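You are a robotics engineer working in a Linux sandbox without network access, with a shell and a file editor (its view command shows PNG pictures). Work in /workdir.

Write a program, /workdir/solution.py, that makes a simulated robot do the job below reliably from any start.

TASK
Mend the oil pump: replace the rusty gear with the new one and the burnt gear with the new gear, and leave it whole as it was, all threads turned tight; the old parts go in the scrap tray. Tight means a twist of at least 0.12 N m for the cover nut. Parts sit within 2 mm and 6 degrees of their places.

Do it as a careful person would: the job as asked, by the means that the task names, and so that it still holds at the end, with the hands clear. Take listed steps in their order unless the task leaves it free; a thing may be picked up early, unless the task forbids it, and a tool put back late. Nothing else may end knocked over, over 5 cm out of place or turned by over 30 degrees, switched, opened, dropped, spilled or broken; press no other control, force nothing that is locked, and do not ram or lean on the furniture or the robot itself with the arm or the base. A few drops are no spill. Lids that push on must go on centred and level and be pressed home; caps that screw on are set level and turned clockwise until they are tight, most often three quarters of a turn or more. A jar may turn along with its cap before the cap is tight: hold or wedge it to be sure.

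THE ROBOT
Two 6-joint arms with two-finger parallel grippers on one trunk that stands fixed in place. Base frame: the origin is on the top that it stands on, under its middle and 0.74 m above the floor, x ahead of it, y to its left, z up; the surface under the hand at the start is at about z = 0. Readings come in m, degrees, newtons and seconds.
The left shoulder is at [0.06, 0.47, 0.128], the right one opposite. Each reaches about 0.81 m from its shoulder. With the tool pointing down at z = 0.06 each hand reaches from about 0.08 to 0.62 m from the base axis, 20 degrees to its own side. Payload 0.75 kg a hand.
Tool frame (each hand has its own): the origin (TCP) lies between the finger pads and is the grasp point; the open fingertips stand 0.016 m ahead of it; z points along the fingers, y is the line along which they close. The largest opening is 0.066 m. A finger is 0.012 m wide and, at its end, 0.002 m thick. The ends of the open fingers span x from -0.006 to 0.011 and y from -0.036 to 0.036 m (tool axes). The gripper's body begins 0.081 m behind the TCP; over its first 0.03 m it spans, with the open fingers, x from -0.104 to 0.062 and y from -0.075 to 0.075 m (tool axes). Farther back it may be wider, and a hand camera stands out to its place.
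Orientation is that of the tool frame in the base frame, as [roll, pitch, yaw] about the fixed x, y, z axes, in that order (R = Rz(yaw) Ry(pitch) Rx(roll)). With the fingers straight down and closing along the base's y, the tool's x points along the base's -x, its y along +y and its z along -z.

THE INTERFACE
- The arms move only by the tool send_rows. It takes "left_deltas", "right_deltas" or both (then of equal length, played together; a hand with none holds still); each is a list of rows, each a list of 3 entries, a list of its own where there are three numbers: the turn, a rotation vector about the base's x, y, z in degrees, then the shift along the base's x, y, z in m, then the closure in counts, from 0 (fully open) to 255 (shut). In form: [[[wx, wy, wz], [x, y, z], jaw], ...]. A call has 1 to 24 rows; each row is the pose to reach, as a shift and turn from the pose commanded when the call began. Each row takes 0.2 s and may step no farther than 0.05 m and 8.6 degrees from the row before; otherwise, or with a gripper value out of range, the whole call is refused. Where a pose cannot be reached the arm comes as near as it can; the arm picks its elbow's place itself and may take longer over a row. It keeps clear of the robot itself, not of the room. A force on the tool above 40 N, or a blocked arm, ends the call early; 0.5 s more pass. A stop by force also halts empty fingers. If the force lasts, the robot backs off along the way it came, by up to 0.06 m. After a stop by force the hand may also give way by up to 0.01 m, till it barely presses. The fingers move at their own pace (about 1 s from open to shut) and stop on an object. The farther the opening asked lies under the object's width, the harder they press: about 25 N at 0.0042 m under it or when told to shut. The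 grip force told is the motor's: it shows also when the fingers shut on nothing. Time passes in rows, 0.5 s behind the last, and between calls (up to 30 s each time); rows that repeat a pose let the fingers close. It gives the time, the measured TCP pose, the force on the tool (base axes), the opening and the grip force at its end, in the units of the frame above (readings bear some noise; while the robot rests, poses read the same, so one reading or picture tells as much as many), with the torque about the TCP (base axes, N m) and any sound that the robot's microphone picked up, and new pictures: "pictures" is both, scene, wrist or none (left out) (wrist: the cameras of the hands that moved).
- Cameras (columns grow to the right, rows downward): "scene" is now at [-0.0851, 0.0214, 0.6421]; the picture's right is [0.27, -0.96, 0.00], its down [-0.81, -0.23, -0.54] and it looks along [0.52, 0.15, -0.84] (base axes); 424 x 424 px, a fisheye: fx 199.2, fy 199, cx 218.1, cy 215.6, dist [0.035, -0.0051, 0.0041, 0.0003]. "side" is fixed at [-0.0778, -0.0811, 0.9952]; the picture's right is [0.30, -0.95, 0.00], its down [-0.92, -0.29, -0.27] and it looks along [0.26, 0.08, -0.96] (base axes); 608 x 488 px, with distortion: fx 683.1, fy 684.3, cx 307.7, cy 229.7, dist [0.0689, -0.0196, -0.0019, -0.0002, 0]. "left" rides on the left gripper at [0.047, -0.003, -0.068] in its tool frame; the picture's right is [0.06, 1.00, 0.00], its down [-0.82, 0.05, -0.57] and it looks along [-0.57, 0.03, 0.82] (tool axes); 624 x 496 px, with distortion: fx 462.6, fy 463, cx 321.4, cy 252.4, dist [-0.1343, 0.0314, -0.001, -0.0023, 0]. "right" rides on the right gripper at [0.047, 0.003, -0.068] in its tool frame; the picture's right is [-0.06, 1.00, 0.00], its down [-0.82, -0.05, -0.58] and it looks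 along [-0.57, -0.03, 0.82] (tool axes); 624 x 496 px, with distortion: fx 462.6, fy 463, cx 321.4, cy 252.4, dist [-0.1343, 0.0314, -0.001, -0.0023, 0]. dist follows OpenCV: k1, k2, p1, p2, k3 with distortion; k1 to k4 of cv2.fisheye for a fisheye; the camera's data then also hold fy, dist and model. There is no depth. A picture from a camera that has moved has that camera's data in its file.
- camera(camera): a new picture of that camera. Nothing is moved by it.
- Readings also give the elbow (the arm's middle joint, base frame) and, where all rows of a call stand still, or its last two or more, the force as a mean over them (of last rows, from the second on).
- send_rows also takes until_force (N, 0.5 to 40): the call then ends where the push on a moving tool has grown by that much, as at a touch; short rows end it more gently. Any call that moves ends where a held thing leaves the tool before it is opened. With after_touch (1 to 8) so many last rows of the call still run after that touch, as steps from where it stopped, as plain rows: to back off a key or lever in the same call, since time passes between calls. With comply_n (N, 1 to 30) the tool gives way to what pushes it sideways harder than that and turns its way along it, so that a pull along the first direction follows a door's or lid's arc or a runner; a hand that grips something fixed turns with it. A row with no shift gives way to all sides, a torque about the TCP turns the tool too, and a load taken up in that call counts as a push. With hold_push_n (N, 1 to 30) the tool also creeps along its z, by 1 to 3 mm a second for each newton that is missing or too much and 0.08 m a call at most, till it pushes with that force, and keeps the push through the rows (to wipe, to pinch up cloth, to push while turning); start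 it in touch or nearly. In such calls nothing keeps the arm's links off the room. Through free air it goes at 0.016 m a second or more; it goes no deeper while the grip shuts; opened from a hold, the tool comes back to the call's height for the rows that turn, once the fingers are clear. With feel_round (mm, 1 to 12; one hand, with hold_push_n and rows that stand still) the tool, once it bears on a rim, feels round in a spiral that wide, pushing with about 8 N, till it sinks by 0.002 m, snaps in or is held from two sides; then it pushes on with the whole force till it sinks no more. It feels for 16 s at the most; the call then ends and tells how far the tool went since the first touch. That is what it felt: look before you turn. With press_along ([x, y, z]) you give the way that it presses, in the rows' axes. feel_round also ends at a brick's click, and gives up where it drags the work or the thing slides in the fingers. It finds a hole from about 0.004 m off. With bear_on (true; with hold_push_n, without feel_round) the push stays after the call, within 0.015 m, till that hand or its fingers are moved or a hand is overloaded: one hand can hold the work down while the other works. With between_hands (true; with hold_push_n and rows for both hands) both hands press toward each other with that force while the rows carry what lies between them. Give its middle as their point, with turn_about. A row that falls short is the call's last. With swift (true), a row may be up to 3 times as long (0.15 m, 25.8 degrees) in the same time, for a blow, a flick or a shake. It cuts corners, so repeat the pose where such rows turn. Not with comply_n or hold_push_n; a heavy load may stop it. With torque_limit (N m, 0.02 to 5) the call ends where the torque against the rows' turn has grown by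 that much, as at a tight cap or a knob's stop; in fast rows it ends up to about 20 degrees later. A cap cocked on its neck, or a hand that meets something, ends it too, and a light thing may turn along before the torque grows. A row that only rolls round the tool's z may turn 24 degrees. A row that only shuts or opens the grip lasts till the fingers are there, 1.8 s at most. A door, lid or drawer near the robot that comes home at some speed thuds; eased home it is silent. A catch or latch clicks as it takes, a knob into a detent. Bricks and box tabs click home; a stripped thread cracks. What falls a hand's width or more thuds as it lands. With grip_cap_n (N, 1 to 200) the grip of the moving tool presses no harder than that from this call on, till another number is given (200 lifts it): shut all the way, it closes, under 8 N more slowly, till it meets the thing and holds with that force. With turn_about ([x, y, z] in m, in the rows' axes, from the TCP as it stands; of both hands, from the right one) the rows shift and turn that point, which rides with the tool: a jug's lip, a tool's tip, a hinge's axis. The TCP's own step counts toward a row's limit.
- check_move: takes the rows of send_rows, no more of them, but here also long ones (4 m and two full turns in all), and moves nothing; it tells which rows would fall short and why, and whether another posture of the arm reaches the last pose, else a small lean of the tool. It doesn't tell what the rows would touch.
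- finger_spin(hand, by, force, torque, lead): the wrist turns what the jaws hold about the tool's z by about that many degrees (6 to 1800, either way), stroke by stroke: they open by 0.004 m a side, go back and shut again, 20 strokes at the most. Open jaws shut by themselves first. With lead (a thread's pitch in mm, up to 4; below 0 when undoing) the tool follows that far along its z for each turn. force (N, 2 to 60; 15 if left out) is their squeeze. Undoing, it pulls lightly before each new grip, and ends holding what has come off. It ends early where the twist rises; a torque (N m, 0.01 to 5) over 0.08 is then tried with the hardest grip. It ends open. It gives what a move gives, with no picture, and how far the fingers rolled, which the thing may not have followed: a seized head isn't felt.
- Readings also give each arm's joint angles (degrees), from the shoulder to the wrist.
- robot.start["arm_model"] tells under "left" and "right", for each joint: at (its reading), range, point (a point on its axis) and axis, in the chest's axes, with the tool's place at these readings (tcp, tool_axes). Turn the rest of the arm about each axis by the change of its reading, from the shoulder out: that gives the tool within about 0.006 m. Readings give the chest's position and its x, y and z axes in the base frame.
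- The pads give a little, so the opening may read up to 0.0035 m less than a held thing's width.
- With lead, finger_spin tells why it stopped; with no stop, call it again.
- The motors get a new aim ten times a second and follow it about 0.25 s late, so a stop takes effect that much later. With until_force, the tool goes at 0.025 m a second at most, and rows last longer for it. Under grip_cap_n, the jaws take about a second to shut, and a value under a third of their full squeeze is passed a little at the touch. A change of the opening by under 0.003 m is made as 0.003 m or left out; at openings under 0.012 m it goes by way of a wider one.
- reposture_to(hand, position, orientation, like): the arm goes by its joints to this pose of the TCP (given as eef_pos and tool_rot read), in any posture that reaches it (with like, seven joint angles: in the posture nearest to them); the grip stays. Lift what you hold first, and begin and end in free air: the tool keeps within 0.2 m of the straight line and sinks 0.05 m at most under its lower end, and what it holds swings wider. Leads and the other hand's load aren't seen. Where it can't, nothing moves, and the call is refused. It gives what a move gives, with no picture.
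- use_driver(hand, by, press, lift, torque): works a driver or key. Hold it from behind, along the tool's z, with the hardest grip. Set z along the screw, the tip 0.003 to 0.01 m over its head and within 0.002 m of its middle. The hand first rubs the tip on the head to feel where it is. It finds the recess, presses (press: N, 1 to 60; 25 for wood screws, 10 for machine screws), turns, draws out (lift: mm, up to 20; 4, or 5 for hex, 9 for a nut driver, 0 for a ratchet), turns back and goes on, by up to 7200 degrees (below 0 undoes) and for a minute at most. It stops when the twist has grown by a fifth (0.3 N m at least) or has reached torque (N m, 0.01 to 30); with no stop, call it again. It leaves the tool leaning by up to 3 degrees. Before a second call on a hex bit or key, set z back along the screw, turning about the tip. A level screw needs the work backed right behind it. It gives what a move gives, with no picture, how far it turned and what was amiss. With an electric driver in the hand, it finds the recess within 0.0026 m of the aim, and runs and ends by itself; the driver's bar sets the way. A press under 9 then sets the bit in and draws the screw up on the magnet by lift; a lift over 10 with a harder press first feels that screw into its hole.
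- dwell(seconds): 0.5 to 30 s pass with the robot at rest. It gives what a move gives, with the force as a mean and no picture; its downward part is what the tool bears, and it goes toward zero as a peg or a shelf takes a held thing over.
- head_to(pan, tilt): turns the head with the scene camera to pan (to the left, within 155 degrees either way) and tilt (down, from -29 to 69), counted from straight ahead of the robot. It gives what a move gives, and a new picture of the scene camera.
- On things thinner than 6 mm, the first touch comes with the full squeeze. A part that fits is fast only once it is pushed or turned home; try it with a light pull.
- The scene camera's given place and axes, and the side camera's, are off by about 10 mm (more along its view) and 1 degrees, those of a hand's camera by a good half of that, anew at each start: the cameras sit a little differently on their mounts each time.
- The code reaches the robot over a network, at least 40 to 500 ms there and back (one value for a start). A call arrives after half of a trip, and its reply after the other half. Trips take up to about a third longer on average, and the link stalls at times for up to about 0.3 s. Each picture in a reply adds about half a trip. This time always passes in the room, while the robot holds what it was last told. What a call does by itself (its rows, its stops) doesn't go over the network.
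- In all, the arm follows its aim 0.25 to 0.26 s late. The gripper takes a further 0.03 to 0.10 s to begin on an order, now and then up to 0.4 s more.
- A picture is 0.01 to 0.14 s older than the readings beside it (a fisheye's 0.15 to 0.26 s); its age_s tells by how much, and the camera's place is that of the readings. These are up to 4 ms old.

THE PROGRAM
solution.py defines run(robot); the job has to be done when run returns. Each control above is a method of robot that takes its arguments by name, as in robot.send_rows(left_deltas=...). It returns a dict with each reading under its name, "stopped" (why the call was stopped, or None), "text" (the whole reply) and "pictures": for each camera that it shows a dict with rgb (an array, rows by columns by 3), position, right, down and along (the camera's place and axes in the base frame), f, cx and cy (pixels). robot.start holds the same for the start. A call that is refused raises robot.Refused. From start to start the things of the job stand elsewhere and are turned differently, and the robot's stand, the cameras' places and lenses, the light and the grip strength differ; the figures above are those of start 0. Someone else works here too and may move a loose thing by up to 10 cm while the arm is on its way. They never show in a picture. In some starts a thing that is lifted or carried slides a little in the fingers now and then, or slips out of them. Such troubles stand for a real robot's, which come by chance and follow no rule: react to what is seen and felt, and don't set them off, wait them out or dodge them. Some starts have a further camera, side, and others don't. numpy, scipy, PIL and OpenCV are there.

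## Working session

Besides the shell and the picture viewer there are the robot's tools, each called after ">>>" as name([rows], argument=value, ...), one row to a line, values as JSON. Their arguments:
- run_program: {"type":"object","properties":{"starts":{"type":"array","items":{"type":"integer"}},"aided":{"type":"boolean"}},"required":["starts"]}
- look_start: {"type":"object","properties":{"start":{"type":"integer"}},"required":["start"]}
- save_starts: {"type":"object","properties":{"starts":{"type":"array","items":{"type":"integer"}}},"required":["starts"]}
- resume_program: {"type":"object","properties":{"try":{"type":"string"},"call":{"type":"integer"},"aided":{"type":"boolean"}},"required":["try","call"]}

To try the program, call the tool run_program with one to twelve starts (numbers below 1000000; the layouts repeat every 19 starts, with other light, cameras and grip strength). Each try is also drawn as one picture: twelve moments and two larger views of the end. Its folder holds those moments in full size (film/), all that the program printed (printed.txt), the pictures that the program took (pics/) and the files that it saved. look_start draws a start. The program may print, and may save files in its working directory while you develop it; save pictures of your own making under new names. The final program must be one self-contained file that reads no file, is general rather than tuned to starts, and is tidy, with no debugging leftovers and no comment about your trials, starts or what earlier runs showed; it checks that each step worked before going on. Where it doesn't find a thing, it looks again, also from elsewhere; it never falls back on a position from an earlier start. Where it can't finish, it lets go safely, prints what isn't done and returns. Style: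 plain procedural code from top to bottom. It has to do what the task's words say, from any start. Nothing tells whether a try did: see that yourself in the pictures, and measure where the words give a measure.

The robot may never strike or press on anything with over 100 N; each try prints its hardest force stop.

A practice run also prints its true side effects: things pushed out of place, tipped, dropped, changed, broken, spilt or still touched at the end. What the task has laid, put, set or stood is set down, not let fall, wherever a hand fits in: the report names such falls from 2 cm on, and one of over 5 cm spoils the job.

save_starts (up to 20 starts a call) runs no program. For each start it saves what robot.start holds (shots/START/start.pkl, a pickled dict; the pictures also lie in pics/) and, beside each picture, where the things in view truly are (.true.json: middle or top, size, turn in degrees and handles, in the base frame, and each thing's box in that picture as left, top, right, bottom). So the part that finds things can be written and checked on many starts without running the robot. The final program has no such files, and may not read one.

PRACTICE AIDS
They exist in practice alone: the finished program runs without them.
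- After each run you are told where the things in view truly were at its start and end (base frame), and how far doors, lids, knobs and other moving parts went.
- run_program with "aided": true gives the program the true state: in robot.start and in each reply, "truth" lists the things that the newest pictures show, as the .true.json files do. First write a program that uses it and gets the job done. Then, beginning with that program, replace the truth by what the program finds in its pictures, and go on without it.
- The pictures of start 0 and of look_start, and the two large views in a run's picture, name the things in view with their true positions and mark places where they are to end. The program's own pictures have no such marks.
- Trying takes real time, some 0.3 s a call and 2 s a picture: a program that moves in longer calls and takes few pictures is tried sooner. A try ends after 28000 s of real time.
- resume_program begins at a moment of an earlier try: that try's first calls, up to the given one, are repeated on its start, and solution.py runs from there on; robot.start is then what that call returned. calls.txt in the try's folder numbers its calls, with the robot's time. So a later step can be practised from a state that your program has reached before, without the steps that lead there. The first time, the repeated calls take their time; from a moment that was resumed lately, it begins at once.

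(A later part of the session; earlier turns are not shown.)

```bash
cd /workdir && cat src/45_room.py src/dev.py
```

```text
# ---------------------------------------------------------------- keeping clear of things
# The arm is a set of balls (x, y, z, radius); the room is a dict of convex solids.

HAND_BALLS = np.array([[-2, -43, -105, 32], [-2, 0, -105, 34], [-2, 43, -105, 32], [-81, 0, -115, 32], [-48, 0, -118, 18],
                       [50, 0, -80, 14], [-5, 0, -160, 32], [0, 0, -204, 32]]) * MM
FINGER_BALLS = np.array([[1, 1, 13, 3], [6.5, 1, 13, 3], [-2, 5, 2, 5], [7, 5, 2, 5], [1, 7, -10, 11], [0, 12, -25, 16],
                         [0, 19, -45, 22], [2, 20, -65, 24]]) * MM
SHOULDER = np.array([0.06, -0.47, 0.0])
NO_LOAD = np.zeros((0, 4))
ROOMY, HOVER, MOST_LEAN = 10 * MM, 40 * MM, 45 * DEG


def solid(points, margin):
    return dict(points=points, planes=np.unique(ConvexHull(points).equations.round(5), axis=0), margin=margin)


def robot_solids():
    return {"pole foot": solid(post((0, 0), 54 * MM, 0, 60 * MM), 6 * MM),
            "pole collar": solid(post((0, 0), 35 * MM, 0, 100 * MM), 6 * MM),
            "pole": solid(np.vstack([ring((-0.005, 0), 20 * MM, 0.08, 12), ring((-0.06, 0), 30 * MM, 0.55, 12)]), 10 * MM),
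            "base plate": solid(post(SHOULDER, 107 * MM, 0, 12 * MM), 3 * MM),
            "base": solid(post(SHOULDER, 67 * MM, 0, 78 * MM), 5 * MM),
            "shoulder": solid(post(SHOULDER, 52 * MM, 0, 190 * MM), 8 * MM),
            "left base": solid(post(SHOULDER * [1, -1, 1], 107 * MM, 0, 190 * MM), 5 * MM)}


def clearances(arm, q, gap, load, ignore=()):
    """How much room the arm and a load have at these joint readings: above the bench and beyond each solid's margin."""
    tool, changes = tool_at(arm, q), q + arm["offsets"] - arm["zero"]
    fingers = FINGER_BALLS + [0, gap / 2, 0, 0]
    hand = np.vstack([fingers, fingers * [1, -1, 1, 1], HAND_BALLS, load])
    upper_arm = turn(arm["axes"][0] * changes[0]) @ turn(arm["axes"][1] * changes[1]) @ (arm["points"][2] - arm["points"][1])
    forearm = np.linspace(arm["points"][1] + upper_arm, apply(tool, -WRIST * Z), 7)
    centres, radii = np.r_[apply(tool, hand[:, :3]), forearm], np.r_[hand[:, 3], np.full(7, 32 * MM)]
    found = [(centres[:, 2] - radii).min()]
    for name, thing in arm["room"].items():
        if name not in ignore:
            apart = (centres @ thing["planes"][:, :3].T + thing["planes"][:, 3]).max(1)
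            found.append((apart - radii).min() - thing["margin"])
    return np.array(found)


def clearance(arm, q):
    return clearances(arm, q, arm["gap"], arm["load"]).min()


def room_at(arm, goal):
    """The clearance at a pose of the tool; far below zero where that is out of reach."""
    q = joints_for(arm, goal)
    return -1.0 if q is None else clearance(arm, q)


def crowding(arm, goal, gap, ignore):
    """A cost of a pose and of the way down to it, which grows with near things and with an awkward wrist."""
    cost = 0.0
    for height in (0, HOVER / 2, HOVER):
        q = joints_for(arm, shifted(goal, height * Z))
        room = -np.ones(1) if q is None else clearances(arm, q, gap, NO_LOAD, ignore)
        if room.min() < 0:
            return np.inf
        cost += np.square(np.maximum(1 - room / (25 * MM), 0)).sum()
        cost += 0.1 * q[3] ** 2 + 0.02 * q[5] ** 2 + max(40 * DEG - q[4], 0)
    return cost


def best_pose(arm, options, gap, ignore=()):
    """Of pairs of a pose and its cost, the pose that is cheapest when its crowding is added; None if none has room."""
    best, least = None, np.inf
    for goal, cost in sorted(options, key=lambda option: option[1]):
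        if cost < least:
            cost += crowding(arm, goal, gap, ignore)
        if cost < least:
            best, least = goal, cost
    return best


def polar_pose(bearing, reach, height, swivel=0.0, lean=0.0):
    return hand_pose(SHOULDER + reach * heading(bearing * DEG) + height * Z, (bearing + swivel) * DEG, lean * DEG)


def route(arm, goal):
    """The joint readings at the corners of a free way to the goal; None if there is none."""
    begin, end, start = arm["q"], joints_for(arm, goal), tool_at(arm)
    if end is None:
        return None
    need = min(ROOMY, clearance(arm, begin) - 1 * MM, clearance(arm, end) - 1 * MM)

    def free(a, b):
        return all(within_limits(arm, q) and clearance(arm, q) >= need for q in line(arm, a, b))

    if free(begin, end):
        return [end]
    stops = [polar_pose(bearing, reach, height) for bearing in (0, 30, 55, 80) for reach in (0.2, 0.32) for height in (0.16, 0.24)]
    for here, there in ((start, goal), (goal, start)):
        for height in (0.03, 0.07, 0.13):
            place = here[:3, 3] + height * Z
            stops += [pose(place, here[:3, :3]), pose(place, there[:3, :3]), hand_pose(place, hand_yaw(here))]
    corners = [q for q in (joints_for(arm, stop) for stop in stops) if q is not None and clearance(arm, q) >= need]
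    corners = np.array([begin, end, *corners])
    costs = np.linalg.norm((corners[:, None] - corners[None]) * [1, 1, 1, 0.5, 0.5, 0.25], axis=2) + 0.15
    checked = set()
    while True:
        before = dijkstra(costs, indices=1, return_predecessors=True)[1]
        if before[0] < 0:
            return None
        way = [0]
        while way[-1] != 1:
            way.append(before[way[-1]])
        for a, b in zip(way, way[1:]):
            if (a, b) not in checked and not free(corners[a], corners[b]):
                costs[a, b] = costs[b, a] = np.inf
                break
            checked.add((a, b))
        else:
            return list(corners[way[1:]])


def try_travel(arm, goal):
    """Moves the tool to a pose round all that is known to be in the way; False, and no move, if there is no way."""
    corners = route(arm, goal) if room_at(arm, goal) >= 0 else None
    for q in corners or ():
        follow(arm, q)
    return corners is not None


def travel(arm, goal):
    if not try_travel(arm, goal):
        raise Stuck("there is no free way for the arm")


# ================= dev only
import pickle, os, traceback
np.set_printoptions(precision=2, suppress=True, linewidth=220)
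LOG = []; LINES = []
CALLS = [0]
def trace(*a):
    s = ' '.join(('%.3f' % x) if isinstance(x, (float, np.floating)) else str(x) for x in a)
    s = '[%d|%d] ' % (CALLS[0], len(LOG) - 1) + ' '.join(s.split()); LINES.append(s)
    if str(a[0]).startswith(('TROUBLE', 'DONE', 'TEXT')): print(s)
class Proxy:
    def __init__(s, r):
        s._r = r; s.start = r.start; s.Refused = r.Refused; s._log('start', {}, r.start)
    def _log(s, name, k, d):
        e = {a: b for a, b in d.items() if a != 'pictures'}
        e['pictures'] = {c: {**{a: b for a, b in p.items() if a != 'rgb'}, 'png': cv2.imencode('.jpg', p['rgb'], [cv2.IMWRITE_JPEG_QUALITY, 97, cv2.IMWRITE_JPEG_SAMPLING_FACTOR, cv2.IMWRITE_JPEG_SAMPLING_FACTOR_444])[1]} for c, p in (d.get('pictures') or {}).items()}
        e['tag'] = name; e['args'] = k; e['call'] = CALLS[0]; LOG.append(e)
    def __getattr__(s, name):
        def f(**k):
            d = getattr(s._r, name)(**k); CALLS[0] += 1; s._log(name, k, d); return d
        return f
CHECK = {}
import io
class Pk(pickle.Pickler):
    def persistent_id(s, o):
        for n in ('GEAR', 'OLD_GEAR', 'NUT', 'COVER'):
            if o is globals()[n]: return n
class Unpk(pickle.Unpickler):
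    def persistent_load(s, n): return globals()[n]
def checkpoint(name, job):
    arm = job['arm']; keep = {k: arm.pop(k) for k in ('robot', 'reply')}
    f = io.BytesIO(); Pk(f).dump(job); CHECK[name] = (CALLS[0], f.getvalue()); arm.update(keep)
def restore(robot):
    CALLS[0], data = pickle.loads(__import__('base64').b64decode(STATE)); job = Unpk(io.BytesIO(data)).load()
    job['arm']['robot'] = robot
    take_reading(job['arm'], robot.start); return job
def state(arm, tag=''):
    r = arm['reply']; h = arm['hand']; t = tool_at(arm)
    trace(tag, 'tip', apply(t, TIP * Z) * 1e3, 'yaw %.1f tilt %.1f' % (hand_yaw(t) / DEG, 180 - tilt_of(t) / DEG), 'gap %.1f' % (arm['gap'] * 1e3), r[h + '_grip_force'], 'F', r[h + '_ft_force'], 'Mz', r[h + '_moment'][2], r['stopped'])
def extra(arm):
    keep = [l for l in arm['reply']['text'].split('\n') if not l.startswith(('left', 'right_', 'chest', 'head', 't:', 'right joints'))]
    trace('TEXT', ' / '.join(keep))
def run(robot):
    robot = Proxy(robot)
    try: main(robot)
    except Exception: traceback.print_exc(file=__import__('sys').stdout)
    finally:
        open('trace.txt', 'w').write('\n'.join(LINES) + '\n')
        pickle.dump(LOG, open('log.pkl', 'wb')); pickle.dump(CHECK, open('check.pkl', 'wb'))
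def audit(job, part, tag):
    """truth minus estimate, in the program's frame"""
    arm = job['arm']; T = arm['reply'].get('truth')
    if not T or 'fix' not in job: return
    key = {'n': 'cover nut', 'c': 'pump cover', 'r': 'rusty gear', 'b': 'burnt gear'}[part['name'][0]] if not part['name'].startswith('new') else 'new gear'
    frame = tool_at(arm) @ part['held'] if job['holding'] is part else part['pose']
    mine = apply(frame, {'cover nut': [0, 0, .0065], 'pump cover': [.006, 0, .0125]}.get(key, [0, 0, .026]))
    C = [(apply(job['fix'], t['centre']), t) for t in T if t['name'] == key and 'centre' in t]
    if not C: return
    c, t = min(C, key=lambda e: np.linalg.norm(e[0] - mine))
    trace('  AUDIT', tag, part['name'], 'at', mine * 1e3, 'err', ((c - mine) * 1e3).round(1), 'tilt %.0f/%d' % (tilt_of(frame) / DEG, t['tilt']))
def note_truth(job):
    for e in LOG[:1] + LOG[1:][::-1]:
        c = [t for t in e.get('truth') or [] if t['name'] == 'pump cover' and 'centre' in t]
        if c: job['fix'] = job['pump'] @ inverse(flat_pose(c[0]['centre'][0] - .006, c[0]['centre'][1])); return
```

```bash
cd /workdir && cat src/57_parts.py src/60_handle.py
```

```text
# ---------------------------------------------------------------- the kinds of parts, and how a loose part lies
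# pieces: convex pieces of the body; middle: height of its middle; size: radius of a ball round it;
# rests: the tilts at which it can lie; stuffs: what it looks made of; period: the turn after which it looks the same;
# hold, pad: the height on its axis and the point of the tool that meet in a grip; yaws, leans: of the hand in that grip;
# width: the opening that is read in that grip; opening: the opening before it; balls: its bulk as a load

GEAR = dict(shape=gear_shape, middle=22 * MM, size=32 * MM, rests=(39, 90, 128), stuffs=("steel",), period=TOOTH, glow=1.0,
            pieces=[*np.concatenate([gear_outline(z).reshape(10, 8, 3) for z in (GEAR_UNDER, GEAR_FACE)], 1),
                    post((0, 0), 13.5 * MM, GEAR_UNDER, GEAR_FACE), post((0, 0), SHAFT, 0.4 * MM, GEAR_TOP - 0.4 * MM)],
            hold=45 * MM, pad=np.array([2.5, 0, 8]) * MM, yaws=range(0, 360, 20), leans=(0, -12, 12, -24, 24),
            width=10.9 * MM, opening=28 * MM, balls=np.array([[0, 0, 22, 23.5]]) * MM)
OLD_GEAR = dict(GEAR, stuffs=("steel", "yellow"))
NUT = dict(shape=nut_shape, middle=6 * MM, size=12 * MM, rests=(94, 180), stuffs=("yellow",), period=60 * DEG, glow=0.15,
           pieces=[post((0, 0), NUT_FLANGE, 0, 2 * MM), np.vstack([ring((0, 0), NUT_CORNER, z, 6) for z in (0, NUT_HEIGHT)])],
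           hold=9.5 * MM, pad=np.array([0, 0, 12]) * MM, yaws=range(0, 360, 60), leans=(0,),
           width=13.2 * MM, opening=25 * MM, balls=np.array([[0, 0, 6, 10]]) * MM)
COVER = dict(shape=cover_shape, middle=8 * MM, size=66 * MM, rests=(160, 180), stuffs=("steel",), period=360 * DEG, glow=0.5,
             pieces=[np.vstack([OUTLINE, OUTLINE + (COVER_TOP - COVER_FOOT) * Z]),
                     np.vstack([box((0, 0), 11 * MM, 29 * MM, z) for z in (0, BOSS_TOP - COVER_FOOT)])],
             hold=15 * MM, pad=np.array([0, 0, 12]) * MM, yaws=(90, -90), leans=(0, -12, 12),
             width=21.5 * MM, opening=40 * MM, balls=np.c_[along(0.87 * OUTLINE, 15 * MM)[0] + 4 * MM * Z, np.full(20, 10 * MM)])


def resting(kind, x, y, azimuth, tilt, spin):
    """The pose of a part that lies on the bench with its middle over x, y and its axis tilted toward azimuth."""
    axes = turn(azimuth * Z) @ turn(tilt * Y) @ turn(spin * Z)
    lowest = (np.vstack(kind["pieces"]) @ axes[2]).min()
    return pose((x - kind["middle"] * axes[0, 2], y - kind["middle"] * axes[1, 2], -lowest), axes)


def evidence(arm, view, kind, place):
    """A small picture round a place: 1 where it shows the part's stuff, -1 where it shows the mat, else 0."""
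    tint = tints(view)
    made_of = stuffs(tint)
    score = np.clip((tint[..., 0] - 0.13) / 0.08, -1, 1) * (screen(arm, view, {*TALL, "plate", "base plate"}) == 0)
    for name in {"red", "steel", "yellow"} - set(kind["stuffs"]):
        score[(score > 0) & made_of[name]] = 0
    centre = project(view, place)
    scale = 1.5 * kind["size"] * view["f"] / np.linalg.norm(place - view["pose"][:3, 3]) / 64
    pixels = centre + (np.mgrid[0:128, 0:128].transpose(2, 1, 0) - 64) * scale
    inside = ((pixels >= 0) & (pixels < score.shape[::-1])).all(-1)
    return dict(view=view, centre=centre, scale=scale, pixels=pixels, score=sample(score.astype(np.float32), pixels) * inside)


def match(clues, kind, frame):
    """How much of the part's stuff, less the mat, lies within its outline at this pose, and that outline's area."""
    total, area, ends = 0.0, 0, np.cumsum([len(piece) for piece in kind["pieces"]])[:-1]
    for clue in clues:
        pixels = (project(clue["view"], apply(frame, np.vstack(kind["pieces"]))) - clue["centre"]) / clue["scale"] + 64
        mask = np.zeros((128, 128), np.uint8)
        for piece in np.split((16 * pixels).astype(np.int32), ends):
            cv2.fillConvexPoly(mask, cv2.convexHull(piece), 1, shift=4)
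        total, area = total + cv2.mean(clue["score"], mask)[0] * mask.sum(), area + int(mask.sum())
    return total, area


def climb(score, values, steps, rounds):
    """Pattern search for the values with the highest score."""
    best = score(values)
    for _ in range(rounds):
        for _ in range(4):
            before = best
            for step in (*np.diag(steps), *-np.diag(steps)):
                trial = score(values + step) if step.any() else best
                if trial > best:
                    best, values = trial, values + step
            if best == before:
                break
        steps = steps / 2
    return best, values


def centred(arm, views, kind, place):
    """The middle of the part's stuff near a place; None if there is too little of it."""
    for _ in range(3):
        points = []
        for clue in (evidence(arm, view, kind, place) for view in views):
            near = (clue["score"] > 0.5) & (np.hypot(*(np.mgrid[0:128, 0:128] - 64)) < 56)
            if near.sum() > 350:
                points.append(on_level(clue["view"], [clue["pixels"][near].mean(0)], place[2])[0])
        if not points:
            return None
        place = np.mean(points, 0)
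    return place


def standing_pose(views, kind, place):
    """The pose of a part that stands upright near a place, from its edges; None if it does not."""
    fits = []
    for spin in np.linspace(0, kind["period"], max(3, round(kind["period"] / (15 * DEG))), endpoint=False):
        guess = flat_pose(place[0], place[1], 0, spin)
        start = shifted(guess, slide(views[0], kind["shape"], guess, 30))
        start = flat_pose(*on_level(views[0], project(views[0], [apply(start, kind["middle"] * Z)]), kind["middle"])[0, :2], 0, spin)
        fits.append(fit(views, kind["shape"], start, [0.004, 0.004, 0.0005, 0.002, 0.002, 0.3], glow=kind["glow"]))
    best = max(fits, key=lambda found: found["share"])
    trace("standing", best["share"], best["count"])
    return flat_pose(*best["pose"][:2, 3], 0, yaw_of(best["pose"])) if best["share"] > 0.7 and best["count"] > 40 else None


def lying_pose(arm, views, kind, place):
    """The pose of a part that has fallen over near a place, from its outlines; None if nothing there has its shape."""
    clues = [evidence(arm, view, kind, place) for view in views]
    step = kind["size"] / 12

    def score(values):
        return match(clues, kind, resting(kind, *values))[0]

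    tries = []
    for tilt in np.array(kind["rests"]) * DEG:
        starts = sorted((np.r_[place[:2], azimuth * DEG, tilt, spin * kind["period"]]
                         for azimuth in range(0, 360, 20) for spin in (0, 0.5)), key=score)
        first = starts[-1]
        other = next(values for values in starts[::-1] if abs(wrap(values[2] - first[2])) > 70 * DEG)
        tries += [climb(score, values, np.array([step, step, 10 * DEG, 0, kind["period"] / 4]), 2) for values in (first, other)]
    tries.sort(key=lambda entry: -entry[0])
    values = climb(score, tries[0][1], np.array([step / 2, step / 2, 4 * DEG, 3 * DEG, kind["period"] / 8]), 3)[1]
    total, area = match(clues, kind, resting(kind, *values))
    trace("lying", values[2:] / DEG, total / area, [(int(t[0]), int(t[1][3] / DEG)) for t in tries[:3]])
    return resting(kind, *values) if total > 0.55 * area else None


# ---------------------------------------------------------------- finding, gripping and setting down parts

def make_part(arm, name, kind, seat=None):
    """A part; with a seat, one that is fitted to the pump there."""
    part = dict(name=name, kind=kind, pose=None, held=None, fitted=seat is not None)
    if seat is not None:
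        note_part(arm, part, seat)
    return part


def note_part(arm, part, frame):
    part["pose"] = frame
    arm["room"][part["name"]] = solid(apply(frame, np.vstack(part["kind"]["pieces"])), 1 * MM)


def middle_of(part):
    return apply(part["pose"], part["kind"]["middle"] * Z)


def upright(part):
    return tilt_of(part["pose"]) < 10 * DEG


def look_round(arm, place, size, yaws, count=2):
    """Close pictures of a thing, with the hand turned from the arm's bearing by the first of these yaws that it can take."""
    views, bearing = [], np.arctan2(*(place - SHOULDER)[1::-1])
    set_gap(arm, FULL_GAP if clearances(arm, arm["q"], FULL_GAP, NO_LOAD).min() > 0 else arm["gap"])
    for height, yaw in itertools.product((0.055 + size, 0.1 + size), bearing + np.radians(yaws)):
        for lean in (0, -15 * DEG, 15 * DEG):
            goal = hand_pose(place + height * Z - (0.45 * size + height * np.tan(lean)) * heading(yaw), yaw, lean)
            if len(views) < count and room_at(arm, goal) > 5 * MM and try_travel(arm, goal):
                views.append(look(arm))
                break
    return views


def inspect(arm, kind, place):
    """The pose of a part of this kind that stands or lies near a place; None if there is none."""
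    place = np.r_[place[:2], kind["middle"]]
    for _ in range(2):
        views = look_round(arm, place, kind["size"], (0, -70, 70, -35, 35, 130, -130))
        aimed, place = place, centred(arm, views, kind, place) if views else None
        if place is None:
            return None
        if np.linalg.norm(place - aimed) < 15 * MM:
            break
    frame = standing_pose(views, kind, place)
    if frame is None:
        frame = lying_pose(arm, views, kind, place)
    if frame is not None and tilt_of(frame) > 10 * DEG:
        across = np.degrees(np.arctan2(frame[1, 2], frame[0, 2]) - np.arctan2(*(place - SHOULDER)[1::-1]))
        views += look_round(arm, place, kind["size"], [across + angle for angle in (90, -90, 55, -125, 125, -55)])
        frame = lying_pose(arm, views, kind, place)
    return frame


def likely_places(job, part):
    """Where to look for a part: where it was last, and then wherever fresh pictures of the bench show its like."""
    arm = job["arm"]
    yield from list(job["lumps"].values()) if part["pose"] is None else [middle_of(part)]
    for height in (0.22, 0.18):
        arm["room"].pop(part["name"], None)
        views = survey(arm, height)
        note_bench(job, views)
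        made_of = bench_map(arm, views, part["kind"]["middle"])
        places = lumps(arm, made_of, part["kind"], job["lumps"])
        trace("search", part["name"], np.array(places) * 1e3)
        yield from places if part["pose"] is None else sorted(places, key=lambda place: np.linalg.norm(place - middle_of(part)))


def locate(job, part):
    arm = job["arm"]
    for place in likely_places(job, part):
        frame = inspect(arm, part["kind"], place)
        if frame is not None:
            note_part(arm, part, frame)
            for name in [name for name, lump in job["lumps"].items() if np.linalg.norm(lump - middle_of(part)) < part["kind"]["size"] + 10 * MM]:
                del job["lumps"][name], arm["room"][name]
            audit(job, part, "located")
            return
    raise Stuck(f"the {part['name']} is not to be found")


def grip_pose(frame, height, pad, yaw, lean):
    """The tool's pose with a point of its pads on a part's axis at this height."""
    tool = hand_pose(apply(frame, height * Z), yaw, lean)
    return shifted(tool, -tool[:3, :3] @ pad)


def upright_grips(part):
    kind, frame = part["kind"], part["pose"]
    return [(grip_pose(frame, kind["hold"], kind["pad"], yaw_of(frame) + yaw * DEG, lean * DEG), (lean / 14) ** 2)
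            for yaw in kind["yaws"] for lean in kind["leans"]]


def lying_grips(part):
    """Grips on either end of a lying gear's shaft; they cost the more, the less they let the hand right it."""
    frame, options = part["pose"], []
    finger = along(finger_corners(GEAR["width"], 1)[[3, 0, 1, 2]], 2 * MM, closed=False)[0]
    for height, way, lean in itertools.product((44 * MM, 3.5 * MM), (1, -1), np.arange(-50, 51, 10) * DEG):
        yaw = np.arctan2(way * frame[1, 2], way * frame[0, 2])
        goal = grip_pose(frame, height, np.array([3.5, 0, 11]) * MM, yaw, lean)
        local = apply(inverse(frame) @ goal, finger)
        on_teeth = (np.abs(local[:, 2] - GEAR["middle"]) < 11.5 * MM) & (np.hypot(*local[:, :2].T) < GEAR_TIP + 1.5 * MM)
        least = tilt_of(frame) + way * lean - MOST_LEAN
        if not on_teeth.any():
            options.append((goal, 6 * sum(rest * DEG < least - 4 * DEG for rest in (0, *GEAR["rests"])) + 3 * lean ** 2))
    return options


def shut_on(arm, part):
    """Shuts the fingers, and checks by their opening that they have the part."""
    set_gap(arm, 0)
    if abs(arm["gap"] - part["kind"]["width"]) > 2.2 * MM:
        gap = arm["gap"]
        set_gap(arm, part["kind"]["opening"])
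        raise Stuck(f"the fingers shut to {gap / MM:.1f} mm instead of on the {part['name']}")


def note_held(job, part, frame):
    arm, balls = job["arm"], part["kind"]["balls"]
    part["held"], part["fitted"], job["holding"] = inverse(tool_at(arm)) @ frame, False, part
    arm["load"] = np.c_[apply(part["held"], balls[:, :3]), balls[:, 3]]
    arm["room"].pop(part["name"], None)


def still_there(arm, part):
    """Whether a picture shows a loose part where it is noted; an upright one is measured anew."""
    kind, view = part["kind"], look(arm)
    if upright(part):
        start = shifted(part["pose"], slide(view, kind["shape"], part["pose"], 16))
        found = fit([view], kind["shape"], part["pose"], [0.003, 0.003, 0.001, 0.002, 0.002, 0.1], start=start, glow=kind["glow"])
        trace("hover", part["name"], found["share"], found["count"], difference(found["pose"], part["pose"]) * S6)
        if found["share"] > 0.6:
            note_part(arm, part, found["pose"])
        return found["share"] > 0.6
    total, area = match([evidence(arm, view, kind, middle_of(part))], kind, part["pose"])
    trace("hover", part["name"], total / max(area, 1))
    return total > 0.3 * area


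def take(job, part, options):
    """Grips a part in the best of these ways, and lifts it."""
    arm, kind = job["arm"], part["kind"]
    goal = best_pose(arm, options, kind["opening"], [part["name"]])
    if goal is None:
        raise Stuck(f"there is no room to grip the {part['name']}")
    grip = inverse(part["pose"]) @ goal
    set_gap(arm, kind["opening"])
    travel(arm, shifted(goal, HOVER * Z))
    if not part["fitted"] and not still_there(arm, part):
        raise Stuck(f"the {part['name']} has moved")
    goal = part["pose"] @ grip
    go(arm, shifted(goal, 18 * MM * Z), 1 * MM)
    go(arm, goal, 0.8 * MM)
    shut_on(arm, part)
    state(arm, "gripped " + part["name"])
    guided, off_centre = 44 * MM if part["fitted"] else 0, apply(inverse(tool_at(arm)), middle_of(part))[1]
    note_held(job, part, shifted(part["pose"], -off_centre * tool_at(arm)[:3, 1]))
    lift(arm, guided, guided + 30 * MM)
    check_hold(job)


def check_hold(job):
    if job["arm"]["gap"] < job["holding"]["kind"]["width"] - 4 * MM:
        raise Stuck(f"the {job['holding']['name']} slipped out of the fingers")


def measure_hold(job):
    """Measures how the held part sits in the fingers."""
    arm, part = job["arm"], job["holding"]
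    view = look(arm)
    check_hold(job)
    guess, shape = view["tool"] @ part["held"], part["kind"]["shape"]
    fits = [fit([view], shape, guess, [0.002, 0.002, 0.001, 0.04, 0.04, 0.1], (10, 6, 4, 3, 3), start, part["kind"]["glow"])
            for start in (guess, shifted(guess, slide(view, shape, guess, 30)))]
    found = max(fits, key=lambda entry: entry["count"])
    trace("hold", part["name"], found["share"], found["count"], difference(inverse(view["tool"]) @ found["pose"], part["held"]) * S6)
    if found["share"] > 0.55:
        note_held(job, part, found["pose"])
    audit(job, part, "held")
    return found["share"] > 0.55


def release(job, seat=None):
    """Lets go of the held part: where it is, or fitted to the pump in a seat."""
    arm, part = job["arm"], job["holding"]
    job["holding"], arm["load"], part["fitted"] = None, NO_LOAD, seat is not None
    note_part(arm, part, tool_at(arm) @ part["held"] if seat is None else seat)
    set_gap(arm, part["kind"]["opening"])


def resting_tool(part, spot, yaw, lean):
    """The tool's pose at which the held part touches down with its middle over a spot."""
    tool = hand_pose(np.zeros(3), yaw, lean)
    frame = tool @ part["held"]
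    lowest = apply(frame, np.vstack(part["kind"]["pieces"]))[:, 2].min()
    return shifted(tool, spot - np.r_[apply(frame, part["kind"]["middle"] * Z)[:2], lowest])


def free_spots(job, radius):
    """Places on the mat with this much room round them, the handiest first."""
    free = job["free"].copy()
    for thing in job["arm"]["room"].values():
        free &= ~footprint(thing["points"])
    depth, reach = depth_in(free), np.linalg.norm(CELLS - SHOULDER, axis=-1)
    cost = np.linalg.norm(CELLS - job["pump"][:3, 3], axis=-1) - 5 * np.minimum(depth - radius, 25 * MM)
    cost += 3 * np.maximum(np.abs(reach - 0.34) - 0.1, 0)
    cost[(depth < radius) | (reach > 0.55)] = np.inf
    for _ in range(12):
        if np.isfinite(cost.min()):
            spot = CELLS.reshape(-1, 3)[cost.argmin()]
            cost[np.linalg.norm(CELLS - spot, axis=-1) < 35 * MM] = np.inf
            yield spot


def set_down(job, tilts=(0,)):
    """Sets the held part on a free place of the mat, at the first of these tilts that the hand can give it."""
    arm, part = job["arm"], job["holding"]
    slant = np.arctan2(-part["held"][0, 2], -part["held"][2, 2])
    for tilt in np.radians(tilts):
        lean = slant - np.sign(slant) * tilt
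        for spot in free_spots(job, part["kind"]["size"] + 4 * MM) if abs(lean) < MOST_LEAN + 8 * DEG else ():
            options = [(resting_tool(part, spot, yaw * DEG, lean), 0.1 * abs(wrap(yaw * DEG - hand_yaw(tool_at(arm)))))
                       for yaw in range(0, 360, 20)]
            goal = best_pose(arm, options, part["kind"]["opening"])
            if goal is None or not try_travel(arm, shifted(goal, 25 * MM * Z)):
                continue
            check_hold(job)
            go(arm, shifted(goal, 8 * MM * Z))
            height = lower(arm, goal)
            trace("set down", part["name"], spot * 1e3, "tilt", tilt / DEG, "lean", lean / DEG, "height", height * 1e3)
            if height < 6 * MM:
                release(job)
                glide(arm, shifted(tool_at(arm), HOVER * Z))
                return
            lift(arm, 0, 30 * MM)
    raise Stuck(f"there is no free place for the {part['name']}")


def pick_up(job, part):
    """Takes a loose part from the bench, and first stands it up if it has fallen over."""
    for _ in range(6):
        locate(job, part)
        if upright(part):
            return take(job, part, upright_grips(part))
        take(job, part, lying_grips(part))
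        set_down(job, (0, *part["kind"]["rests"]))
    raise Stuck(f"the {part['name']} cannot be stood up")
```

```bash
cd /workdir && cat src/65_job.py exp/full.py tools/build.py
```

```text
# ---------------------------------------------------------------- the nuts

LEAD = 1.25 * MM / (360 * DEG)      # how far a nut rises as it turns
NUT_FREE = 63.5 * MM                # the height of a nut's foot where it leaves the thread
TIGHT = 0.2                         # the twist, beyond that of a running nut, at which tightening ends


def nut_strokes(arm, part, frame):
    """The grip on a nut on a stud at which its counter-clockwise strokes begin, and their angle."""
    for stroke in (120, 60):
        costs = {yaw: crowding(arm, grip_pose(frame, NUT["hold"], NUT["pad"], yaw_of(frame) + yaw * DEG, 0), NUT["opening"],
                               (part["name"], "cover", "stud 1", "stud 2", "stud 3")) for yaw in range(0, 360, 15)}
        cost, first = min((max(costs[(yaw + step) % 360] for step in range(0, stroke + 1, 15)), yaw) for yaw in NUT["yaws"])
        if cost < np.inf:
            trace("strokes", part["name"], first, stroke, cost)
            return grip_pose(frame, NUT["hold"], NUT["pad"], yaw_of(frame) + first * DEG, 0), stroke * DEG
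    raise Stuck(f"there is no room to turn the {part['name']}")


def comes_free(arm):
    """Whether a light pull lifts the gripped nut."""
    start = tool_at(arm)
    for pull, least in ((6 * MM, 1 * MM), (10 * MM, 5.5 * MM)):
        send(arm, [aim_for(arm, joints_near(arm, shifted(start, pull * Z), arm["q"]))] * 2)
        trace("pull", (tool_at(arm)[2, 3] - start[2, 3]) * 1e3)
        if tool_at(arm)[2, 3] - start[2, 3] < least:
            return False
    return True


def turn_nut(arm, nut, angle):
    """Shuts the fingers on a nut on its stud and turns it counter-clockwise by the angle."""
    if arm["asked"]:
        send(arm, [idle(arm), idle(arm), rolled(idle(arm), angle)], [arm["asked"], 0, 0])
    else:
        send(arm, [rolled(arm["aim"], angle)])
    if not NUT["width"] - 3 * MM < arm["gap"] < 2 * NUT_FLANGE + 1 * MM:
        raise Stuck(f"the fingers are not on {nut['name']}")
    nut["pose"][2, 3] = np.clip(nut["pose"][2, 3] + LEAD * angle, COVER_TOP, NUT_FREE)


def reach_nut(arm, goal):
    """Brings the open fingers round a nut on its stud: from above, or by rolling back if they are there."""
    if np.linalg.norm(miss_at(arm, goal, TIP * Z)) > 6 * MM:
        set_gap(arm, NUT["opening"])
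        travel(arm, shifted(goal, HOVER * Z))
        return dive(arm, goal, 12 * MM, TIP * Z)
    back = rolled(idle(arm), arm["q"][5] - joints_near(arm, goal, arm["q"])[5])
    send(arm, [idle(arm)] * 3 + [back], [arm["asked"]] * 2 + [NUT["opening"]] * 2)
    if np.linalg.norm(miss_at(arm, goal, TIP * Z)) > 1.8 * MM:
        trace("  resettle", miss_at(arm, goal, TIP * Z) * 1e3)
        settle(arm, goal, 1.2 * MM)


def unscrew(job, nut):
    """Turns a nut off its stud and lifts it."""
    arm = job["arm"]
    begin, stroke = nut_strokes(arm, nut, nut["pose"])
    grip = inverse(nut["pose"]) @ begin
    for count in range(round(10 * 360 * DEG / stroke)):
        reach_nut(arm, nut["pose"] @ grip)
        turn_nut(arm, nut, stroke)
        if count < 1 or abs(arm["gap"] - NUT["width"]) > 1 * MM: state(arm, "stroke")
        if nut["pose"][2, 3] > NUT_FREE - 1 * MM:
            frame = pose(nut["pose"][:3, 3], tool_at(arm)[:3, :3] @ grip[:3, :3].T)
            held = inverse(tool_at(arm)) @ frame
            if comes_free(arm):
                trace("free after", count + 1, held[:3, 3] * 1e3)
                note_held(job, nut, tool_at(arm) @ held)
                lift(arm, 0, 25 * MM)
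                return check_hold(job)
    raise Stuck(f"{nut['name']} does not come off")


def start_nut(job, nut, seat):
    """Sets the held nut on its stud and turns it until the thread has caught."""
    arm = job["arm"]
    loose = shifted(seat, (NUT_FREE - COVER_TOP) * Z)
    begin, stroke = nut_strokes(arm, nut, loose)
    end = hand_pose(begin[:3, 3], hand_yaw(begin) + stroke)
    for _ in range(4):
        travel(arm, shifted(end, 25 * MM * Z))
        measure_hold(job)
        dive(arm, shifted(end, loose[:3, 3] - apply(end, nut["held"][:3, 3])), 5 * MM, nut["held"][:3, 3])
        sink(arm, 4 * MM)
        audit(job, nut, "on stud")
        frame = flat_pose(*loose[:2, 3], NUT_FREE - LEAD * stroke, yaw_of(tool_at(arm) @ nut["held"]))
        send(arm, [rolled(arm["aim"], -stroke)])
        check_hold(job)
        if not comes_free(arm):
            return release(job, frame)
        lift(arm, 0, 15 * MM)
    raise Stuck(f"{nut['name']} does not catch its thread")


def tighten(job, nut):
    """Runs a nut down in long strokes, and in short steps near its seat, until the twist rises or the flats slip."""
    arm = job["arm"]
    begin, stroke = nut_strokes(arm, nut, nut["pose"])
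    grip, running = inverse(nut["pose"]) @ hand_pose(begin[:3, 3], hand_yaw(begin) + stroke), []
    for count in range(round(10 * 360 * DEG / stroke)):
        reach_nut(arm, nut["pose"] @ grip)
        rest, narrowest = stroke, np.inf
        while rest > 1 * DEG:
            to_go = (nut["pose"][2, 3] - COVER_TOP) / LEAD
            step = np.clip(to_go - 30 * DEG, 5 * DEG, rest)
            turn_nut(arm, nut, -step)
            rest, narrowest = rest - step, min(narrowest, arm["gap"])
            rise = twist(arm) - np.median(running[:15] or [0.08])
            running.append(twist(arm))
            if rise > 0.06: trace("   twist", rise, arm["gap"] * 1e3)
            if rise > TIGHT or rise > TIGHT / 2 and arm["gap"] > narrowest + 0.6 * MM:
                trace("tight after", count, (stroke - rest) / DEG, "running", np.median(running[:15]))
                state(arm, "tight")
                if to_go - step > 360 * DEG:
                    unscrew(job, nut)
                    raise Stuck(f"{nut['name']} binds above its seat")
                set_gap(arm, NUT["opening"])
                note_part(arm, nut, nut["pose"])
                return glide(arm, shifted(tool_at(arm), HOVER * Z))
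    raise Stuck(f"{nut['name']} does not get tight")


# ---------------------------------------------------------------- the steps of the job

def take_off_nut(job, nut):
    if nut["fitted"]:
        unscrew(job, nut)
    put_aside(job, nut)


def take_off_cover(job, cover):
    if cover["fitted"]:
        take(job, cover, upright_grips(cover))
    put_aside(job, cover)


def put_aside(job, part):
    if job["holding"] is part:
        set_down(job)
    else:
        locate(job, part)


def gear_in_seat(view, seat):
    """The pose of the gear in a seat, from the beat of colour round its teeth, and how red it is."""
    hub, teeth = (sample(view["smooth"], project(view, apply(seat, ring((0, 0), radius, GEAR_FACE, 120)))[None])[0]
                  for radius in (11 * MM, 18.5 * MM))
    colour = np.median(hub, 0)
    unlike = np.minimum(np.linalg.norm(teeth - colour, axis=1), 0.4 * np.linalg.norm(colour))
    spin = np.angle(-(unlike * np.exp(2j * np.pi * np.arange(120) / 12)).sum()) / 10
    return seat @ flat_pose(0, 0, 0, spin), colour[0] / colour[2]


def look_inside(job):
    """Notes the old gears in the open pump, the rusty one first."""
    arm, pump = job["arm"], job["pump"]
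    views = look_round(arm, pump[:3, 3] + COVER_FOOT * Z, 30 * MM, (-60, 0, 60, -30, 30), 1)
    if not views:
        raise Stuck("there is no room to look into the pump")
    found = [gear_in_seat(views[0], pump @ flat_pose(0, side * GEAR_APART / 2, GEAR_FOOT)) for side in (1, -1)]
    trace("inside", [(round(yaw_of(inverse(pump) @ frame) / DEG, 1), round(redness, 2)) for frame, redness in found])
    job["seats"] = [frame for frame, _ in sorted(found, key=lambda entry: -entry[1])]
    job["old"] = [make_part(arm, name, OLD_GEAR, seat) for name, seat in zip(("rusty gear", "burnt gear"), job["seats"])]


def scrap(job, gear, end):
    """Takes an old gear to one end (1 or -1) of the scrap tray."""
    arm = job["arm"]
    if gear["fitted"]:
        take(job, gear, upright_grips(gear))
    elif job["holding"] is not gear:
        pick_up(job, gear)
    options = []
    for along_tray, across, swivel, lean in itertools.product((36 * end, 20 * end, 0), (-12, 0, 12), (-20, 0, 20), (39, 48, 57)):
        spot = apply(job["tray"], [along_tray * MM, across * MM, TRAY_FLOOR])
        yaw = np.arctan2(*(spot - SHOULDER)[1::-1]) + swivel * DEG
        options.append((resting_tool(gear, spot, yaw, lean * DEG), (36 - abs(along_tray)) / 8 + abs(across) / 20 + (lean - 39) / 15))
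    goal = best_pose(arm, options, GEAR["opening"], ["tray"])
    if goal is None:
        raise Stuck("the scrap tray is out of reach")
    travel(arm, shifted(goal, HOVER * Z))
    check_hold(job)
    if not tray_in_place(job):
        note_tray(job, [])
        raise Stuck("the scrap tray has moved")
    go(arm, shifted(goal, 10 * MM * Z))
    height = lower(arm, goal)
    trace("in tray", height * 1e3)
    release(job)
    glide(arm, shifted(tool_at(arm), HOVER * Z))
    filled = note_tray(job, [])
    trace("filled", filled * 1e6)


def insert(job, seats, depth):
    """Lowers the held part into one of these like seats, which it enters by this depth."""
    arm, part = job["arm"], job["holding"]
    for wiggle in (0, 4, -4, 0):
        options = [(seat @ inverse(part["held"]), 0.0) for seat in seats]
        goal = best_pose(arm, options, part["kind"]["opening"])
        if goal is None:
            raise Stuck(f"there is no room to fit the {part['name']}")
        seat = goal @ part["held"] @ flat_pose(0, 0, 0, wiggle * DEG if len(seats) > 1 else 0)
        measure_hold(job)
        travel(arm, shifted(seat @ inverse(part["held"]), (depth + 22 * MM) * Z))
        measure_hold(job)
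        goal = seat @ inverse(part["held"])
        dive(arm, shifted(goal, (depth - 4 * MM) * Z), 8 * MM, apply(part["held"], 10 * MM * Z))
        height = lower(arm, goal)
        trace("inserted", part["name"], height * 1e3)
        check_hold(job)
        if height < 2.5 * MM:
            release(job, seat)
            return glide(arm, shifted(tool_at(arm), HOVER * Z))
        lift(arm, depth - height, depth - height + 22 * MM)
    raise Stuck(f"the {part['name']} does not go in")


def fit_gear(job, gear, seat):
    if job["holding"] is not gear:
        pick_up(job, gear)
    insert(job, [seat @ flat_pose(0, 0, 0, k * TOOTH) for k in range(10)], 20 * MM)


def fit_cover(job, cover):
    if job["holding"] is not cover:
        pick_up(job, cover)
    insert(job, [job["pump"] @ flat_pose(0, 0, COVER_FOOT)], 20 * MM)


def fit_nut(job, nut, seat):
    if not nut["fitted"]:
        if job["holding"] is not nut:
            pick_up(job, nut)
        start_nut(job, nut, seat)
    tighten(job, nut)


def recover(job):
    """After a mishap: notes a part that has been lost, and brings the hand up into free air."""
    arm, part = job["arm"], job["holding"]
    relax(arm)
    if part is not None and arm["gap"] < part["kind"]["width"] - 4 * MM:
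        below = apply(tool_at(arm) @ part["held"], part["kind"]["middle"] * Z)
        job["holding"], arm["load"] = None, NO_LOAD
        note_part(arm, part, flat_pose(*below[:2]))
    if job["holding"] is None:
        set_gap(arm, max(arm["gap"] + 8 * MM, NUT["opening"]))
    if clearance(arm, arm["q"]) < ROOMY:
        glide(arm, shifted(tool_at(arm), HOVER * Z))


def persist(job, step, *details):
    """Does a step, and takes it up again after a mishap."""
    for attempt in range(5):
        try:
            if attempt:
                recover(job)
            return step(job, *details)
        except Stuck as trouble:
            print(f"Trouble: {trouble}.")
            trace("TROUBLE", job["arm"]["reply"]["stopped"]); extra(job["arm"])
    raise Stuck("five attempts failed")


def get_ready(robot):
    """Clears the view, finds the things on the bench and calibrates the right arm against the pump."""
    arm, left = make_arm(robot, "right"), make_arm(robot, "left")
    tuck(left)
    take_reading(arm, left["reply"])
    tuck(arm)
    leaflet = find_leaflet(robot)
    if leaflet is not None:
        arm["room"]["leaflet"] = solid(apply(leaflet, LEAFLET), 25 * MM)
    pump, views = find_pump(arm)
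    arm["mat"] = mat_colour(views)
    note_pump_bulk(arm, pump, BOSS_TOP)
    pump, closer = calibrate_at_pump(arm, pump)
    note_pump_bulk(arm, pump, BOSS_TOP)
    views = [place_view(arm, view) for view in views + closer]
    job = dict(arm=arm, pump=pump, lumps={}, holding=None)
    if leaflet is not None:
        note_leaflet(arm, leaflet, views)
    note_tray(job, views)
    note_bench(job, views)
    note_pump_bulk(arm, pump, COVER_FOOT)
    job["cover"] = make_part(arm, "cover", COVER, pump @ flat_pose(0, 0, COVER_FOOT))
    job["studs"] = [pump @ flat_pose(*stud, COVER_TOP) for stud in STUDS]
    job["nuts"] = [make_part(arm, f"nut {index + 1}", NUT, seat.copy()) for index, seat in enumerate(job["studs"])]
    job["new"] = [make_part(arm, f"new gear {index + 1}", GEAR) for index in range(2)]
    return job


def steps_of(job):
    for nut in job["nuts"]:
        yield take_off_nut, nut
    yield take_off_cover, job["cover"]
    yield look_inside,
    for index, end in enumerate((1, -1)):
        yield scrap, job["old"][index], end
        yield fit_gear, job["new"][index], job["seats"][index]
    yield fit_cover, job["cover"]
    for nut, seat in zip(job["nuts"], job["studs"]):
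        yield fit_nut, nut, seat


def run(robot):
    job = get_ready(robot)
    for step in steps_of(job):
        persist(job, *step)
def main(robot):
    if 'STATE' in globals(): job = restore(robot); first = job['next']
    else: job = get_ready(robot); first = 0; note_truth(job)
    for k, step in enumerate(steps_of(job)):
        if k < first: continue
        job['next'] = k; checkpoint('s%d' % k, job); trace('=== STEP', k, step[0].__name__, 't', job['arm']['reply']['t'])
        persist(job, *step)
    tuck(job['arm']); trace('DONE')
# build.py exp/x.py [run checkpoint]   -> solution.py (dev build)
import sys,glob,pickle,base64
s=''.join(open(f).read() for f in sorted(glob.glob('/workdir/src/[0-9]*.py')))
s=s.replace('\ndef run(robot):','\ndef run_final(robot):')
s+=open('/workdir/src/dev.py').read()+open('/workdir/exp/common.py').read()+open(sys.argv[1]).read()
if len(sys.argv)>2:
    c=pickle.load(open(f'/workdir/runs/{sys.argv[2]}/check.pkl','rb'))[sys.argv[3]]
    s+='\nSTATE=%r\n'%base64.b64encode(pickle.dumps(c)); print('resume call',c[0])
open('/workdir/solution.py','w').write(s); compile(s,'solution.py','exec')
```

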